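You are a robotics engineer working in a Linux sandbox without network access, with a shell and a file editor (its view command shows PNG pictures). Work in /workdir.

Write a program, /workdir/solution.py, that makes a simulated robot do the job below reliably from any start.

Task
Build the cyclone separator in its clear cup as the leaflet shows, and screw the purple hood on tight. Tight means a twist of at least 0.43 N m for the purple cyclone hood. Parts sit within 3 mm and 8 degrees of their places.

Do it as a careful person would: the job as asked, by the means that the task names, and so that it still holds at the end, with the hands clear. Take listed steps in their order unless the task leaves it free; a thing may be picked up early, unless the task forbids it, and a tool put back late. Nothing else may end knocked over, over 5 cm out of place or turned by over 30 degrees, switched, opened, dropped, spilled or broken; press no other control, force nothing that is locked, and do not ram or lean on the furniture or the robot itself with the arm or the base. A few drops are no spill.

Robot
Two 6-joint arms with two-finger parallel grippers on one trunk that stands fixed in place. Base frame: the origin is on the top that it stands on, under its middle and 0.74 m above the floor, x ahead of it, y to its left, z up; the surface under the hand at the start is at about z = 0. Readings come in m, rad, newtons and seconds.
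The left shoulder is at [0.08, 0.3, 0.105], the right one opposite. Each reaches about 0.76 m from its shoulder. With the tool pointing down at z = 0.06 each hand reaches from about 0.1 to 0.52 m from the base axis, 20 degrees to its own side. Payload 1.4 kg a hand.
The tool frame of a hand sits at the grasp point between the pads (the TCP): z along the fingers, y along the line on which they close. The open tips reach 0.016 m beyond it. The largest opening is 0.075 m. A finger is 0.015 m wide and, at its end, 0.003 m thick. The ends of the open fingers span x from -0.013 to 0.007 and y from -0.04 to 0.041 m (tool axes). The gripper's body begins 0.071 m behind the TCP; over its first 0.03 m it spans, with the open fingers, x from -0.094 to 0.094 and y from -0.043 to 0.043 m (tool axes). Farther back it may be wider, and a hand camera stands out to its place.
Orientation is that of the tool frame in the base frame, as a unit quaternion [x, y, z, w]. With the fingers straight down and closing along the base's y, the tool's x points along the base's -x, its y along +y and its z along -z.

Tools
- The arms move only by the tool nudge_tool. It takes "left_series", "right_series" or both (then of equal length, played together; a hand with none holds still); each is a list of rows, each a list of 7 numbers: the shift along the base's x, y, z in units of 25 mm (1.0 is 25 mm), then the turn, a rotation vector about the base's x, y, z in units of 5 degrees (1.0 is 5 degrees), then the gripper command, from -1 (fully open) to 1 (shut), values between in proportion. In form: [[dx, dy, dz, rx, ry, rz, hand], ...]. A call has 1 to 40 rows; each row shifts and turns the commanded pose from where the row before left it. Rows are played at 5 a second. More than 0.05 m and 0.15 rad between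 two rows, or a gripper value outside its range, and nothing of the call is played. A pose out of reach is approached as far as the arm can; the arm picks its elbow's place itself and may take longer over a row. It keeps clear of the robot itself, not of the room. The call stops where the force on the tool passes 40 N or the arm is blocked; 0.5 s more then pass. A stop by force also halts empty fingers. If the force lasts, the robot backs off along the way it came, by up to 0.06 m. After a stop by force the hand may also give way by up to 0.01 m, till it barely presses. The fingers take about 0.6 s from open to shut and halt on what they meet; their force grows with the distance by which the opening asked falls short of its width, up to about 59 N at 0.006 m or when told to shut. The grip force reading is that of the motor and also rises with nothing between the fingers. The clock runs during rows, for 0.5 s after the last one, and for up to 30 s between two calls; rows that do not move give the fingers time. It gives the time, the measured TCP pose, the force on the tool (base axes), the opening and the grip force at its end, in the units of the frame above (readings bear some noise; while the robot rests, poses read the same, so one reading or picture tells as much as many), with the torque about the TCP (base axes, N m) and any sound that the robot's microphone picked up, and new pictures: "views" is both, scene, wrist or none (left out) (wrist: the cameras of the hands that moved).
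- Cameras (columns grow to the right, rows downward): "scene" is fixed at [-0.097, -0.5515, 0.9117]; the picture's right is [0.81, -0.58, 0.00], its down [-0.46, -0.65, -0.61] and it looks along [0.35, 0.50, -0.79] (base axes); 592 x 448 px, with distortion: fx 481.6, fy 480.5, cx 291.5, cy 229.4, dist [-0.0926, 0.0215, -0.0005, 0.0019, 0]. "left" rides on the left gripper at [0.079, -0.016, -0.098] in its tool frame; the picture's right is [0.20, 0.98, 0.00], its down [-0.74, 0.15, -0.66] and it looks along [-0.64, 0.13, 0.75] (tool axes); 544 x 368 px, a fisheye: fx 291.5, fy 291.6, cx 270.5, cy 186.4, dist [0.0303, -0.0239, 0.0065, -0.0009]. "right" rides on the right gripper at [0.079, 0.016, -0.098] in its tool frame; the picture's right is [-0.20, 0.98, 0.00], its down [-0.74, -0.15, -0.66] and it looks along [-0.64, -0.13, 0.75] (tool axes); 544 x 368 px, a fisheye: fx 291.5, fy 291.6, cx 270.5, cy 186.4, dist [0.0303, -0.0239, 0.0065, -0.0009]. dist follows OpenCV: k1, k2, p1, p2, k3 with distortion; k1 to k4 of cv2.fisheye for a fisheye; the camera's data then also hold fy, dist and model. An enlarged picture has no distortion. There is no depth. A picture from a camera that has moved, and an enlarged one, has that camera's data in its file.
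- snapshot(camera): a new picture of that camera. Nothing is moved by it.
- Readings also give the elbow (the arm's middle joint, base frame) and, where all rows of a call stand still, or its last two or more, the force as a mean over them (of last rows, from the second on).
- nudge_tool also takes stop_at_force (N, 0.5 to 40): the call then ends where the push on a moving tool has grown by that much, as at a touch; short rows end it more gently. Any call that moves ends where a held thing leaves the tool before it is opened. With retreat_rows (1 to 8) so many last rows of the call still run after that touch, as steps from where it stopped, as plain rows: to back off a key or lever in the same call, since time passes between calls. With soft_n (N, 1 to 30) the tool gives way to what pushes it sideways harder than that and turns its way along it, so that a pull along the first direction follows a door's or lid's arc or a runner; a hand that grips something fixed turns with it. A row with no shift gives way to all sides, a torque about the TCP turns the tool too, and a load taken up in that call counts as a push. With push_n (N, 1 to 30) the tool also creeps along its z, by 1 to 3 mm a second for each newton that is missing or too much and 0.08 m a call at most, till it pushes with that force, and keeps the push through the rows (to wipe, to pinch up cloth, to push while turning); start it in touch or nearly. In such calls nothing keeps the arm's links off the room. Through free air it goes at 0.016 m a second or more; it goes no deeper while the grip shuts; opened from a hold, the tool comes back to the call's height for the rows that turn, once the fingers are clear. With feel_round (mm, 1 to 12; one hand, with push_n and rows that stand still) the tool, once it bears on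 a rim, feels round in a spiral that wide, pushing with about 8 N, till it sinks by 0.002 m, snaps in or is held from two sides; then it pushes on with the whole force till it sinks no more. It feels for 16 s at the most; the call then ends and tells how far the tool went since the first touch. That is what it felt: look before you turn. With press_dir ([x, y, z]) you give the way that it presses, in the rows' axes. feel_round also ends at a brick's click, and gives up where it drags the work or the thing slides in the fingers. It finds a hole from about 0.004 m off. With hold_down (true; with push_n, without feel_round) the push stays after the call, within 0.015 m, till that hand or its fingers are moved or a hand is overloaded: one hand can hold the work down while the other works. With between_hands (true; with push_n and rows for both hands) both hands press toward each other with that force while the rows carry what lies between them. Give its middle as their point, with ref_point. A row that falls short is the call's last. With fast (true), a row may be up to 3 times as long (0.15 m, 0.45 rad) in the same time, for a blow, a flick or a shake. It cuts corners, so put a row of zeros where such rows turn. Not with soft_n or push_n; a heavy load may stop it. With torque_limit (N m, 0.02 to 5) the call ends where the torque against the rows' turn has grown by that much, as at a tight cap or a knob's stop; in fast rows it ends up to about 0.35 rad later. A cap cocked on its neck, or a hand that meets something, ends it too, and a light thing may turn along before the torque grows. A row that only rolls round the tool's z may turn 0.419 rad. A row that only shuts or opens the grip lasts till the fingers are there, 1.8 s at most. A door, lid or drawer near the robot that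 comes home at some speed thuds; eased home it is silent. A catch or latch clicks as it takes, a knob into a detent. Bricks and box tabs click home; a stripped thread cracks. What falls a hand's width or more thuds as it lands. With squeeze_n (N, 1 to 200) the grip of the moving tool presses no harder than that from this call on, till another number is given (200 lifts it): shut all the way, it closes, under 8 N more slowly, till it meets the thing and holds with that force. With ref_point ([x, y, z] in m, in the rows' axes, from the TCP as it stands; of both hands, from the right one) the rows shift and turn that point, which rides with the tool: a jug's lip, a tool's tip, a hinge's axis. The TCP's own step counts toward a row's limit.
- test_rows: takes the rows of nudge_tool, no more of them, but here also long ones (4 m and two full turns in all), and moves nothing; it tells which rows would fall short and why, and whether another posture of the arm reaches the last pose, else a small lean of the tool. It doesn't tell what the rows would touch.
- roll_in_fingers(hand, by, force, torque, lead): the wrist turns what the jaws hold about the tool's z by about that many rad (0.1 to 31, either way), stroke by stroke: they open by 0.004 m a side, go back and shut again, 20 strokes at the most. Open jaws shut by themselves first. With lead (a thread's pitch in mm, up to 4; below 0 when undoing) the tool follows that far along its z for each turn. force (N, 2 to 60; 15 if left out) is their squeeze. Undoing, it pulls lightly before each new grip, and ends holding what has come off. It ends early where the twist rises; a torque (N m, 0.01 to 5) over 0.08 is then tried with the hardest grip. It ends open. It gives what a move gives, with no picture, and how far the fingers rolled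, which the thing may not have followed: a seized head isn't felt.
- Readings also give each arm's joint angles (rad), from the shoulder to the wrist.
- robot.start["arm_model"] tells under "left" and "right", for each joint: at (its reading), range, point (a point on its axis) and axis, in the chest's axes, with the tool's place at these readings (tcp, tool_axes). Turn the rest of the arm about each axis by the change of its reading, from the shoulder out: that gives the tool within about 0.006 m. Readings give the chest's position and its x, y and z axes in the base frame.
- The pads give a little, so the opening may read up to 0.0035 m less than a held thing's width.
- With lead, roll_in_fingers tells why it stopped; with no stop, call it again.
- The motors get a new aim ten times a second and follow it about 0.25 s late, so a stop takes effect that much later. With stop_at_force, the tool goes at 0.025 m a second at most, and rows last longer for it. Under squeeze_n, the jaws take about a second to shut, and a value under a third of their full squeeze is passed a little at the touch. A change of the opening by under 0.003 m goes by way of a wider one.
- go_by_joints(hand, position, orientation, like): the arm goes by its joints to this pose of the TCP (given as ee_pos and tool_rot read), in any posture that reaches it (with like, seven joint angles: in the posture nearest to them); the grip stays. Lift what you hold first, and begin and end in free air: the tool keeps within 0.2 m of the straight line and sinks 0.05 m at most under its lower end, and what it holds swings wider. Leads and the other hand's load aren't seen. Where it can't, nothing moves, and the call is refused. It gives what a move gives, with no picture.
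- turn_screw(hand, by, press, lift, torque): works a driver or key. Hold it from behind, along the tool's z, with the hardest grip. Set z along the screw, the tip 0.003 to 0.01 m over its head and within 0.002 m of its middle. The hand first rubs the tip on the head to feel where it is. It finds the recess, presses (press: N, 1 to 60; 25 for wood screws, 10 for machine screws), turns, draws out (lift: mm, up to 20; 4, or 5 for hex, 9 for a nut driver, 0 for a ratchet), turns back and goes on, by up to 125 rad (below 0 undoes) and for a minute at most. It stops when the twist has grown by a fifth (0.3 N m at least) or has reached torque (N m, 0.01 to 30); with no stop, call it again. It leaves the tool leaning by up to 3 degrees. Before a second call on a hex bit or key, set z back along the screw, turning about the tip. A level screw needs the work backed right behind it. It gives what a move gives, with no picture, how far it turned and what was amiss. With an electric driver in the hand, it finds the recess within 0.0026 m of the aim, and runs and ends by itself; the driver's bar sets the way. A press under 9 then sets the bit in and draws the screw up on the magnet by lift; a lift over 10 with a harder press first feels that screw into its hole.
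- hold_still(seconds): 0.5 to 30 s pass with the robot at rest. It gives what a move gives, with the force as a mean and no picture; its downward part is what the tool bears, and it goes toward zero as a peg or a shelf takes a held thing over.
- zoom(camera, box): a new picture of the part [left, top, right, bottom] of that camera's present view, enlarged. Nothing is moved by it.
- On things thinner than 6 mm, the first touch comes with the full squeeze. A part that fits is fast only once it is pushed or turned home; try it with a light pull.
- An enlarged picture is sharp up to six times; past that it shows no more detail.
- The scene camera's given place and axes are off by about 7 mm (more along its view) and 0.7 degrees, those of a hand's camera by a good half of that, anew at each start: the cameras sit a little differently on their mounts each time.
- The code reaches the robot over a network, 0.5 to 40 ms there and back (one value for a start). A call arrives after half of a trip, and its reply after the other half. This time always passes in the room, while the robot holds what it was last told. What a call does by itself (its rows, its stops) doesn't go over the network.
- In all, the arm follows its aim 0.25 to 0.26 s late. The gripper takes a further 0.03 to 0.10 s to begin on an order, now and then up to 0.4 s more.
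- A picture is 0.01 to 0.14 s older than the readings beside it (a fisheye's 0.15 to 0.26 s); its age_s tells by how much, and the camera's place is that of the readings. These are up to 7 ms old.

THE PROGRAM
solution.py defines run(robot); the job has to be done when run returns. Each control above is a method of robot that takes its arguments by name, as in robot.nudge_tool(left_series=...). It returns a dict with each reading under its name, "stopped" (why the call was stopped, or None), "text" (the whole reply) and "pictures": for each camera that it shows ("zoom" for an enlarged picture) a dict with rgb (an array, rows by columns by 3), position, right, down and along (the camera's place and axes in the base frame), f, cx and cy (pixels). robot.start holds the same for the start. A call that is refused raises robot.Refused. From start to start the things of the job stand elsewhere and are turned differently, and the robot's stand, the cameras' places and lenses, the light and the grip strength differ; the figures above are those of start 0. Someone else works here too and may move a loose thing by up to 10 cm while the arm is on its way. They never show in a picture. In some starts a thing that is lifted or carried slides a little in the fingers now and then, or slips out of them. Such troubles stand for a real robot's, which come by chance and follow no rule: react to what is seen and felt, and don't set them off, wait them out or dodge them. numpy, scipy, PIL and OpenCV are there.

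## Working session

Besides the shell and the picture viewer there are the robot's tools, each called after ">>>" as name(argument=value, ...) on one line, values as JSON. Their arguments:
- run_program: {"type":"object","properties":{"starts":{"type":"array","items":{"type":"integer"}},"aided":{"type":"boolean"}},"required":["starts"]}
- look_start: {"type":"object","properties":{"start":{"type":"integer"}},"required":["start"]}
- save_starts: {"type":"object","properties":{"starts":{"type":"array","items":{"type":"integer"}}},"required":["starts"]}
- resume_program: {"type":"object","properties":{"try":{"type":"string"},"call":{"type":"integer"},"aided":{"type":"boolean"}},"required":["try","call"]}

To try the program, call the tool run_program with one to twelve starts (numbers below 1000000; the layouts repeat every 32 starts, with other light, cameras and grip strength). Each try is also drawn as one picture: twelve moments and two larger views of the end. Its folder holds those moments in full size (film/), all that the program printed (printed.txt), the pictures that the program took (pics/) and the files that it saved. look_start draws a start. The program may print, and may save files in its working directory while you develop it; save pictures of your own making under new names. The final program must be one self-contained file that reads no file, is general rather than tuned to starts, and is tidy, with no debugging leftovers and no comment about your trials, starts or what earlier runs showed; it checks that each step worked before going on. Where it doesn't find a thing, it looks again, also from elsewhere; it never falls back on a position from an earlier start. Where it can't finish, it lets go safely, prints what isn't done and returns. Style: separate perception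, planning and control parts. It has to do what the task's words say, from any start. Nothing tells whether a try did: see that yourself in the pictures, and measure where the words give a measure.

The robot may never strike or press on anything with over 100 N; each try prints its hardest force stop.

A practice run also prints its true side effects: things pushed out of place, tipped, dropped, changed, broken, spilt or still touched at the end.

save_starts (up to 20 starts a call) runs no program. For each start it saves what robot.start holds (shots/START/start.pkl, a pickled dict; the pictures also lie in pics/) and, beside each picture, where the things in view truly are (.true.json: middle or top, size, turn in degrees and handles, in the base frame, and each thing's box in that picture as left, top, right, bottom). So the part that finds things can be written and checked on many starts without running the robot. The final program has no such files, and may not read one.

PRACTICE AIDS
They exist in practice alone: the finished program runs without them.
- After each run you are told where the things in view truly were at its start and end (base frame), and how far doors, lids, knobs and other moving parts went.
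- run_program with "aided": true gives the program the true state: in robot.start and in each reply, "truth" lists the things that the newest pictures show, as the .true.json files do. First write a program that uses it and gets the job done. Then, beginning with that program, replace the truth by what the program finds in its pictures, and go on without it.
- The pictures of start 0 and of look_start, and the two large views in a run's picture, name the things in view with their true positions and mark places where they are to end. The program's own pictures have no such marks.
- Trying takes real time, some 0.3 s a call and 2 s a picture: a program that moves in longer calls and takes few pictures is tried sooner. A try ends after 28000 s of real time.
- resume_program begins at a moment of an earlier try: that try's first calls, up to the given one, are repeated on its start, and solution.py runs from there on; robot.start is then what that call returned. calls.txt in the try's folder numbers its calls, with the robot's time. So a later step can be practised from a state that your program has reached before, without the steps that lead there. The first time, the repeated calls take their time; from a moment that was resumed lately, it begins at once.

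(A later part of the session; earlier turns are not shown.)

```bash
cd /workdir; ls; wc -l src/*; cat build.sh
```

```text
__pycache__
build.sh
dev
dump.py
mk.sh
mont.py
pics
runs
shots
show.py
solution.py
src
start0
  213 src/a_geometry.py
  306 src/b_shapes.py
  305 src/c1_views.py
  247 src/c2_finding.py
  340 src/d_planning.py
  216 src/e_control.py
  324 src/f_scouting.py
  205 src/g_job.py
 2156 total
#!/bin/bash
cd /workdir; cat src/[a-g]*.py > solution.py
if [ "$1" != final ]; then cat dev/wrap.py >> solution.py; [ -n "$2" ] && cat "$2" >> solution.py; fi
python3 -m py_compile solution.py && wc -l solution.py
```

```bash
cd /workdir; cat src/a_geometry.py src/b_shapes.py
```

```text
"""Builds the cyclone separator in its cup and screws the hood on.

The file has five parts: geometry (poses, kinematics, the parts' shapes),
perception (finding things in pictures, calibrating the arms), planning
(grasps and collision-free paths), control (moves, grips, screwing) and the
job that ties them together. Units are metres and radians; poses are 4x4
matrices in the base frame, and most helpers also take stacks of them.
"""
import itertools
from dataclasses import dataclass, field
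from functools import cached_property

import cv2
import numpy as np
from scipy.optimize import linear_sum_assignment
from scipy.spatial.transform import Rotation

MM = 0.001
DEG = np.pi / 180


class Trouble(Exception):
    """A step did not work; it may be tried again."""


# =============================================================================
# Geometry: poses
# =============================================================================

def shift(x=0.0, y=0.0, z=0.0):
    x, y, z = np.broadcast_arrays(x, y, z)
    pose = np.zeros(x.shape + (4, 4)) + np.eye(4)
    pose[..., 0, 3], pose[..., 1, 3], pose[..., 2, 3] = x, y, z
    return pose


def turn(axis, angle):
    i, j = (axis + 1) % 3, (axis + 2) % 3
    pose = np.zeros(np.shape(angle) + (4, 4)) + np.eye(4)
    pose[..., i, i] = pose[..., j, j] = np.cos(angle)
    pose[..., j, i] = np.sin(angle)
    pose[..., i, j] = -np.sin(angle)
    return pose


def rx(angle):
    return turn(0, angle)


def ry(angle):
    return turn(1, angle)


def rz(angle):
    return turn(2, angle)


inv = np.linalg.inv
norm = np.linalg.norm


def place(pose):
    return pose[..., :3, 3]


def apply(pose, points):
    """The points (n x 3) carried by each pose."""
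    return points @ pose[..., :3, :3].swapaxes(-1, -2) + pose[..., None, :3, 3]


def frame(axes, origin):
    """The pose with these three axes (made square) and this origin."""
    u, _, vt = np.linalg.svd(np.array(axes, float).T)
    pose = shift(*origin)
    pose[:3, :3] = u @ vt
    return pose


def twist(step, centre):
    """Shift by step[:3] and turn by the rotation vector step[3:] about centre."""
    step = np.asarray(step, float)
    rotation = Rotation.from_rotvec(step[..., 3:].reshape(-1, 3)).as_matrix()
    pose = np.zeros(step.shape[:-1] + (4, 4)) + np.eye(4)
    pose[..., :3, :3] = rotation.reshape(step.shape[:-1] + (3, 3))
    pose[..., :3, 3] = centre + step[..., :3] - pose[..., :3, :3] @ centre
    return pose


def gap(to, start):
    """The shift and rotation vector that lead from one pose to another."""
    rotation = to[..., :3, :3] @ start[..., :3, :3].swapaxes(-1, -2)
    vector = Rotation.from_matrix(rotation.reshape(-1, 3, 3)).as_rotvec()
    return np.concatenate([place(to) - place(start),
                           vector.reshape(rotation.shape[:-1])], -1)


def line(start, end, count=8):
    """Poses evenly spaced on the straight way, both ends included."""
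    steps = np.linspace(0, 1, count)[:, None] * gap(end, start)
    return twist(steps, place(start)) @ start


def tilt(pose):
    return np.arccos(np.clip(pose[..., 2, 2], -1, 1))


def heading(pose):
    return np.arctan2(pose[1, 0] - pose[0, 1], pose[0, 0] + pose[1, 1])


def levelled(pose, height=0.0):
    return shift(*place(pose)[:2], height) @ rz(heading(pose))


def wrap(angle, period=2 * np.pi):
    return (angle + period / 2) % period - period / 2


def grid(*axes):
    """All combinations of the values, as one flat array for each axis."""
    return [values.ravel() for values in np.meshgrid(*axes, indexing="ij")]


def span(limit, step):
    count = round(limit / step)
    return np.arange(-count, count + 1) * step


# =============================================================================
# Geometry: the arms
# =============================================================================

SIDE = {"left": 1.0, "right": -1.0}
BASE = np.array([0.06, 0.30, 0.105])
SHOULDER, UPPER_ARM, FOREARM, WRIST, CRANK = 0.02, 0.264, 0.2523, 0.074, 0.2402
FLANGE_TO_TCP = shift(0.044, 0, 0.1663)
JOINT_LOW = np.array([-2.58, -1.535, 0.035, -1.5359, 0.035, -2.059])
JOINT_HIGH = np.array([3.019, 2.059, 3.054, 1.5359, 3.1067, 2.059])
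FULL_OPENING = 0.075
DOWN = np.diag([-1.0, 1.0, -1.0, 1.0])


def pointing(yaw, pitch, roll=0.0):
    """The tool facing along yaw, its fingers pitched outward from straight down."""
    return rz(yaw) @ ry(-pitch) @ rx(roll) @ DOWN


def link_poses(side, joints):
    """Poses of the upper arm, the forearm, the wrist link and the tool."""
    q = np.moveaxis(joints, -1, 0)
    upper = shift(*BASE * (1, side, 1)) @ rz(-side * q[0]) @ shift(SHOULDER) @ ry(q[1])
    fore = upper @ shift(z=UPPER_ARM) @ ry(q[2] - CRANK)
    wrist = fore @ shift(z=FOREARM) @ ry(q[3] + CRANK)
    flange = wrist @ shift(z=WRIST) @ rx(-side * (q[4] - np.pi / 2)) @ rz(-side * q[5])
    return upper, fore, wrist, flange @ FLANGE_TO_TCP


def forward(side, joints):
    return link_poses(side, joints)[3]


def backward(side, tool):
    """The joint angles for tool poses; NaN where they are too far away."""
    x, y, z = np.moveaxis(place(tool @ inv(FLANGE_TO_TCP)) - BASE * (1, side, 1), -1, 0)
    azimuth = np.arctan2(y, x)
    local = rz(-azimuth) @ tool
    sway = -np.arcsin(np.clip(local[..., 1, 2], -1, 1))
    slope = np.arctan2(local[..., 0, 2], local[..., 2, 2]) % (2 * np.pi)
    rest = rx(-sway) @ ry(-slope) @ local
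    roll = np.arctan2(rest[..., 1, 0], rest[..., 0, 0])
    out = np.hypot(x, y) - SHOULDER - WRIST * np.sin(slope)
    up = z - WRIST * np.cos(slope)
    cosine = (out ** 2 + up ** 2 - UPPER_ARM ** 2 - FOREARM ** 2) / (2 * UPPER_ARM * FOREARM)
    bend = np.arccos(np.where(np.abs(cosine) < 1, cosine, np.nan))
    lean = np.arctan2(out, up) - np.arctan2(FOREARM * np.sin(bend),
                                            UPPER_ARM + FOREARM * np.cos(bend))
    return np.stack([-side * azimuth, lean, bend + CRANK, slope - lean - bend - CRANK,
                     np.pi / 2 - side * sway, -side * roll], -1)


def joint_room(joints):
    """The least distance to a joint limit; negative where there is no solution."""
    room = np.minimum(joints - JOINT_LOW, JOINT_HIGH - joints).min(-1)
    return np.nan_to_num(room, nan=-1.0)


class ArmModel:
    """Where the tool and the hand camera truly are for given joint readings.

    The 18 errors are six joint offsets, a twist of the arm's base and a twist
    of the camera on its mount.
    """

    def __init__(self, side, mount, errors=np.zeros(18)):
        self.side, self.nominal_mount, self.errors = side, mount, errors
        self.foot = BASE * (1, side, 0)
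        self.base = twist(errors[6:12], self.foot)
        self.mount = twist(errors[12:], place(mount)) @ mount

    def changed(self, step):
        return ArmModel(self.side, self.nominal_mount, self.errors + step)

    def links(self, joints):
        return [self.base @ pose for pose in link_poses(self.side, joints + self.errors[:6])]

    def tool(self, joints):
        return self.base @ forward(self.side, joints + self.errors[:6])

    def camera(self, joints):
        return self.tool(joints) @ self.mount

    def solve(self, tool):
        return backward(self.side, inv(self.base) @ tool) - self.errors[:6]


# =============================================================================
# Geometry: the things (sizes in millimetres, z up from each thing's foot)
# =============================================================================

SMOOTH = 0


def circle(radius, count, z=0.0):
    angle = np.arange(count) * 2 * np.pi / count
    return np.c_[radius * np.cos(angle), radius * np.sin(angle), np.full(count, z)]


def dabs(*rings):
    """Points on level circles (r, z) that show a thing's colour from any side."""
    return np.vstack([circle(r, 8, z) for r, z in rings]) * MM


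def six(radius, size, z):
    return [(x, y, z, size) for x, y, _ in circle(radius, 6)]


def box_edges(box):
    corners = list(itertools.product(*box))
    return [(a, b) for a, b in itertools.combinations(corners, 2)
            if np.count_nonzero(np.subtract(a, b)) == 1 and b[2] == box[2][1]]


def outside(*beyond):
    """Distance to a block, from how far a point lies beyond each pair of its faces."""
    return (np.sqrt(sum(np.maximum(b, 0) ** 2 for b in beyond))
            + np.minimum(np.max(beyond, 0), 0))


class Shape:
    """A turned profile and boxes, with the edges that a camera sees on them.

    profile: (r, z) points up the outside and down the inside; a third value
    marks one without a visible crease. holes, rings: level circles (x, y, z, r),
    those of holes going right through. For collision checks only: bands (inner r,
    outer r, low z, high z) that enclose the profile, and blocks (further boxes).
    """

    def __init__(self, profile=(), holes=(), rings=(), boxes=(), lines=(), bands=(), blocks=()):
        def metres(values, *shape):
            return np.array(values, float).reshape(-1, *shape) * MM

        creases = [(0, 0, p[1], p[0]) for p in profile if p[0] and len(p) == 2]
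        self.profile = metres([p[:2] for p in profile], 2)
        self.holes = metres(holes, 4)
        self.rings = metres([*rings, *holes, *creases], 4)
        self.boxes = metres(boxes, 3, 2)
        self.lines = metres([*lines, *(e for box in boxes for e in box_edges(box))], 2, 3)
        self.bands = metres(bands, 4)
        self.blocks = metres([*boxes, *blocks], 3, 2)
        self.hull = np.vstack(
            [circle(r * part, int(r * part / 0.002) + 1, z) for _, r, low, high in self.bands
             for part, z in ((1, low), (0.7, low), (0.35, low), (1, high))]
            + [list(itertools.product(*box)) for box in self.blocks])
        self.middle = (self.hull.min(0) + self.hull.max(0)) / 2
        self.size = norm(self.hull - self.middle, axis=1).max()
        self.radius = self.bands[:, 1].max(initial=0)

    def distance(self, points):
        x, y, z = points.T
        r = np.hypot(x, y)
        return np.min(
            [outside(np.maximum(r - outer, inner - r if inner else -1),
                     np.maximum(low - z, z - high)) for inner, outer, low, high in self.bands]
            + [outside(*np.maximum(box[:, 0] - points, points - box[:, 1]).T)
               for box in self.blocks], 0)

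    def outline(self, eye):
        """The straight sides of the profile as seen from the eye."""
        sides = []
        for (r0, z0), (r1, z1) in zip(self.profile, self.profile[1:]):
            if z1 - z0 > 0.0035:
                cosine = (r0 + (r1 - r0) * (eye[2] - z0) / (z1 - z0)) / (norm(eye[:2]) + 1e-9)
                if abs(cosine) < 0.95:
                    for angle in np.arctan2(eye[1], eye[0]) + np.arccos(cosine) * np.r_[1, -1]:
                        c, s = np.cos(angle), np.sin(angle)
                        sides.append(np.array([[r0 * c, r0 * s, z0], [r1 * c, r1 * s, z1]]))
        return sides

    def edges(self, eye, step):
        """Points along all edges, and the edges' directions there."""
        points, directions = [], []
        for x, y, z, r in self.rings:
            unit = circle(1, max(10, int(2 * np.pi * r / step)))
            points.append(unit * r + (x, y, z))
            directions.append(np.cross((0, 0, 1), unit))
        for a, b in [*self.lines, *self.outline(eye)]:
            count = max(1, int(norm(b - a) / step))
            points.append(a + (b - a) * (np.arange(count)[:, None] + 0.5) / count)
            directions.append(np.tile((b - a) / norm(b - a), (count, 1)))
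        return np.vstack(points), np.vstack(directions)

    def hides(self, points, eye):
        """Which points this shape hides from the eye."""
        rays = eye - points
        far = norm(rays, axis=1)
        rays = rays / far[:, None]
        rays[np.abs(rays) < 1e-9] = 1e-9
        hidden = np.zeros(len(points), bool)
        skin = 0.05 * MM

        def between(t):
            return (t > 0.4 * MM) & (t < far)

        for (r0, z0), (r1, z1) in zip(self.profile, self.profile[1:]):
            if z0 == z1:
                t = (z0 - points[:, 2]) / rays[:, 2]
                hit = points[:, :2] + t[:, None] * rays[:, :2]
                r = norm(hit, axis=1)
                solid = (norm(hit[:, None] - self.holes[:, :2], axis=2) > self.holes[:, 3]).all(1)
                hidden |= between(t) & solid & ((r - r0) * (r - r1) <= 0)
                continue
            slope = (r1 - r0) / (z1 - z0)
            r = r0 + slope * (points[:, 2] - z0) - skin * np.sign(z1 - z0)
            a = (rays[:, :2] ** 2).sum(1) - (slope * rays[:, 2]) ** 2
            b = (points[:, :2] * rays[:, :2]).sum(1) - r * slope * rays[:, 2]
            square = b * b - a * ((points[:, :2] ** 2).sum(1) - r * r)
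            for root in np.sqrt(np.maximum(square, 0)) * np.c_[[1, -1]]:
                t = (root - b) / a
                z = points[:, 2] + t * rays[:, 2]
                hidden |= (square > 0) & between(t) & ((z - z0) * (z - z1) <= 0)
        for box in self.boxes:
            t = (box.T[:, None] + skin * np.r_[1, -1][:, None, None] - points) / rays
            enter, leave = t.min(0).max(1), t.max(0).min(1)
            hidden |= (leave > np.maximum(enter, 0.4 * MM)) & (enter < far)
        return hidden


@dataclass(frozen=True, eq=False)
class Kind:
    """A kind of thing; for a part also how it is gripped and where it goes (mm)."""
    name: str
    shape: Shape
    colour: str = ""
    dabs: np.ndarray = None
    period: float = 0.0     # the turn after which it looks the same; 0 if round
    tips: float = 0.0       # height of the fingertips on it
    width: float = 0.0      # what the fingers read when they hold it
    aside: float = 0.0      # distance of a pinched wall from its axis
    squeeze: float = 200.0  # newtons
    seat: float = 0.0       # height of its foot when it is built in
    entry: float = 0.0      # height of its foot when it first has to fit closely
    clear: float = 0.0      # height of its foot for passing over the assembly
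    lying: tuple = ()       # tilt (degrees) and height of its foot when on its side


TUBE = Kind(
    "grey dust tube",
    Shape([(20.5, 0, SMOOTH), (25.5, 0), (25.5, 47), (23.3, 47, SMOOTH), (23.3, 67), (20.5, 67),
           (20.5, 0, SMOOTH)], bands=[(0, 25.5, 0, 67)]),
    "grey", dabs((17, 14), (17, 32), (17, 52)),
    tips=49, width=45, seat=14, entry=34, clear=104, lying=(90, 25.5))
SKIRT = Kind(
    "orange dust skirt",
    Shape([(50, 0), (50, 2, SMOOTH), (27.5, 17), (27.5, 28), (24.5, 28), (24.5, 17),
           (50, 0, SMOOTH)], bands=[(0, 50, 0, 6), (0, 42, 6, 13), (0, 30, 13, 28)]),
    "orange", dabs((44, 6), (34, 12)),
    tips=18, width=52.7, seat=45, entry=89, clear=104)
SHROUD = Kind(
    "mesh shroud",
    Shape([(49, 0), (52, 0), (52, 28, SMOOTH), (60.5, 28), (60.5, 32), (57, 32, SMOOTH), (57, 50),
           (53.5, 50), (53.5, 32, SMOOTH), (49, 32), (49, 0, SMOOTH)],
          bands=[(48, 60.5, 0, 32), (53.5, 57, 32, 50)]),
    "black", dabs((52, 14), (56, 30), (55, 42)),
    tips=37, width=3, aside=55, seat=59, entry=89, clear=104)
DECK = Kind(
    "white cone deck",
    Shape([(0, 0), (52, 0), (52, 4), (8, 4), (8, 20), (0, 20)], holes=six(35, 10, 4),
          bands=[(0, 52, 0, 4), (0, 8, 4, 20)]),
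    "white", dabs((48, 4), (18, 4)),
    period=60 * DEG, tips=7.5, width=14.5, seat=92, entry=109, clear=124)
CONE = Kind(
    "yellow cyclone cone",
    Shape([(0, 0), (4.5, 0), (9.5, 27, SMOOTH), (11.7, 27), (11.7, 54), (9.5, 54),
           (9.5, 27, SMOOTH), (0, 27)], bands=[(0, 9, 0, 27), (0, 11.7, 27, 54)]),
    "yellow", dabs((3, 16), (6, 31), (6, 44)),
    tips=41, width=22.3, squeeze=15, seat=69, entry=96, clear=138, lying=(77, 4.4))
DISC = Kind(
    "blue vortex disc",
    Shape([(0, 10), (50, 10), (50, 14), (11, 14), (11, 36), (0, 36)], holes=six(35, 4, 14),
          bands=[(0, 50, 0, 14), (0, 11, 14, 36)]),
    "blue", dabs((44, 13), (22, 14)),
    period=60 * DEG, tips=19, width=20.4, seat=113, entry=123, clear=138)
CARTRIDGE = Kind(
    "small pleated cartridge",
    Shape([(11.5, 0, SMOOTH), (27, 0), (27, 30), (11.5, 30), (11.5, 0, SMOOTH)],
          bands=[(0, 27, 0, 30)]),
    "charcoal", dabs((20, 8), (20, 26)),
    tips=12, width=52.9, seat=127, entry=149, clear=164, lying=(90, 27))
HOOD = Kind(
    "purple cyclone hood",
    Shape([(0, 0), (65, 0), (65, 10, SMOOTH), (63.5, 10), (63.5, 52), (28, 82, SMOOTH), (20, 82),
           (20, 106), (14, 106), (14, 82, SMOOTH), (0, 82)],
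          bands=[(0, 65, 0, 58), (0, 54, 58, 70), (0, 40, 70, 82), (0, 21, 82, 106)]),
    "purple", dabs((52, 25), (48, 55)),
    tips=85, width=40.1, seat=85.5, entry=109, clear=174)
BUILD_ORDER = [TUBE, SKIRT, SHROUD, DECK] + 6 * [CONE] + [DISC, CARTRIDGE, HOOD]
HOLE_CIRCLE = 35 * MM
THREAD_LEAD = 4.3 * MM / (2 * np.pi)

JIG = Kind(
    "jig with the clear cup",
    Shape([(0, 10.2), (61, 10.2), (61, 21.2), (0, 21.2)],
          rings=[(x, y, 9.7, 3.9) for x in (-68, 92) for y in (-68, 68)]
          + [(0, 0, 89, 61), (0, 0, 89.6, 58)],
          boxes=[((-78, 102), (-78, 78), (0, 8.6))] + [(x, y, (8.6, 25)) for x, y in (
              ((-73.5, -61.8), (-13.8, 13.8)), ((-13.8, 13.8), (61.8, 73.5)),
              ((-13.8, 13.8), (-73.5, -61.8)), ((61.5, 90), (9.8, 21.4)),
              ((61.5, 90), (-21.4, -9.8)))],
          bands=[(58, 61, 9, 89), (0, 58, 9, 21)],
          blocks=[((61, 93), (-9, 9), (9, 80)), ((93, 102), (-13, 13), (9, 25))]),
    "wood", np.c_[tuple(grid((-66, -45, 45, 66), (-66, -52, 52, 66), [9]))] * MM, period=2 * np.pi)
STAND_HOLES = [(x, y, 40, 10) for x in (-25, 25) for y in (-50, 0, 50)]
STAND = Kind("cone stand", Shape(rings=STAND_HOLES, boxes=[((-50, 50), (-75, 75), (0, 40))]),
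             "wood", dabs((42, 15), (42, 38), (8, 40)), period=np.pi)
MAST = Kind("camera mast", Shape(bands=[(0, 52, 0, 45), (0, 35, 45, 90), (0, 15, 90, 200)]))
MAST_COVERS = [np.array(balls) * MM for balls in (
    [(0, 0, 25, 52)], [(0, 0, 60, 28), (-160, 0, 540, 28)], [(-110, 0, 650, 95)])]
ARM_FOOT = Kind("foot of an arm", Shape(blocks=[((-38, 38), (-100, 100), (0, 20))],
                                        bands=[(0, 48, 0, 140)]))
LEAFLET_ZONE = Kind("zone of the leaflet, behind the jig", Shape(
    blocks=[((247 + z * 0.566, 460), (-212, 212), (z, z + 22)) for z in range(0, 265, 22)]))
NEIGHBOUR_ZONES = Kind("neighbouring workplaces, beside the jig", Shape(
    blocks=[(x, sorted((side * y, side * 1200)), (0, top)) for side in (-1, 1)
            for x, y, top in (((-200, 500), 465, 65), ((170, 500), 620, 280))]))

FINGER_ROWS = [(12.5, 2.5, (2, -6)), (6, 3, (1.5, -6, -14)), (-2, 3.5, (1, -10, -23)),
               (-13, 4.5, (0, -12, -24, -36)), (-28, 8, (-3, -22, -41, -60)),
               (-48, 13, (-10, -33, -56, -79))]
FINGER_EDGES = [((4.8, 40.8, 13.7), (4.3, 45.7, -12.3)), ((4.3, 45.7, -12.3), (3.2, 62.1, -48.9)),
                ((4.7, 37.7, 14.1), (-6.5, 37.1, 12.0)), ((-6.5, 37.1, 12.0), (-56.9, 41.4, -27.2))]
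OPEN_FINGERS = Kind("open fingers", Shape(
    lines=np.vstack([FINGER_EDGES, np.multiply(FINGER_EDGES, (1, -1, 1))]),
    blocks=[((-57, 5), (-62, 62), (-49, 15))]))
PAD = np.array([-2, 0, 10]) * MM


def finger_balls(opening):
    """Balls (x, y, z, r) in the tool frame that fill the two fingers."""
    return np.array([(x, side * (opening / MM / 2 + r), z, r) for side in (-1, 1)
                     for z, r, places in FINGER_ROWS for x in places]) * MM


def hand_balls(side):
    """Balls in the tool frame that fill the gripper's body (12) and its camera (3)."""
    rails = [(x, y, -76, 18) for x in (-12, -44, -78) for y in (-42, 0, 42)]
    motor = [(-44, 0, z, 36) for z in (-110, -140, -170)]
    camera = [(15, -8 * side, -120, 16), (50, -12 * side, -120, 16), (87, -18 * side, -107, 27)]
    return np.array(rails + motor + camera) * MM


def along_z(radius, start, end, x=0.0):
    return np.array([(x, 0, z, radius) for z in np.linspace(start, end, 7)]) * MM


LINK_BALLS = [along_z(40, 45, 264), along_z(42, 0, 252, -12),
              np.array([(0, 0, 0, 42), (0, 0, 40, 40), (0, 0, 74, 40), (-48, 0, 74, 36)]) * MM]


def moved_balls(pose, balls):
    centres = apply(pose, balls[:, :3])
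    return np.concatenate([centres, np.broadcast_to(balls[:, 3:], centres[..., :1].shape)], -1)


def arm_balls(model, joints):
    """Balls in the base frame that fill a whole arm, but for its fingers."""
    parts = zip(model.links(joints), LINK_BALLS + [hand_balls(model.side)])
    return np.concatenate([moved_balls(pose, balls) for pose, balls in parts], -2)


def arm_covers(model, joints, opening, margin):
    """Groups of balls whose hulls cover an arm in a picture; the last is its camera."""
    *links, tool = model.links(joints)
    groups = [moved_balls(pose, balls) for pose, balls in zip(links, LINK_BALLS)]
    groups.append(moved_balls(model.base @ shift(*model.foot), along_z(48, 20, 100)))
    for finger in np.split(finger_balls(opening), 2):
        groups += [moved_balls(tool, part) for part in (finger[:12], finger[8:])]
    groups += np.split(moved_balls(tool, hand_balls(model.side)), [12])
    return [balls + (0, 0, 0, margin) for balls in groups]


@dataclass(eq=False)
class Thing:
    kind: Kind
    pose: np.ndarray
    fixed: bool = False

    @property
    def middle(self):
        return apply(self.pose, self.kind.shape.middle[None])[0]

    @property
    def hull(self):
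        return apply(self.pose, self.kind.shape.hull)

    def distance(self, points):
        return self.kind.shape.distance(apply(inv(self.pose), points))

    def at(self, pose):
        return Thing(self.kind, pose, self.fixed)
```

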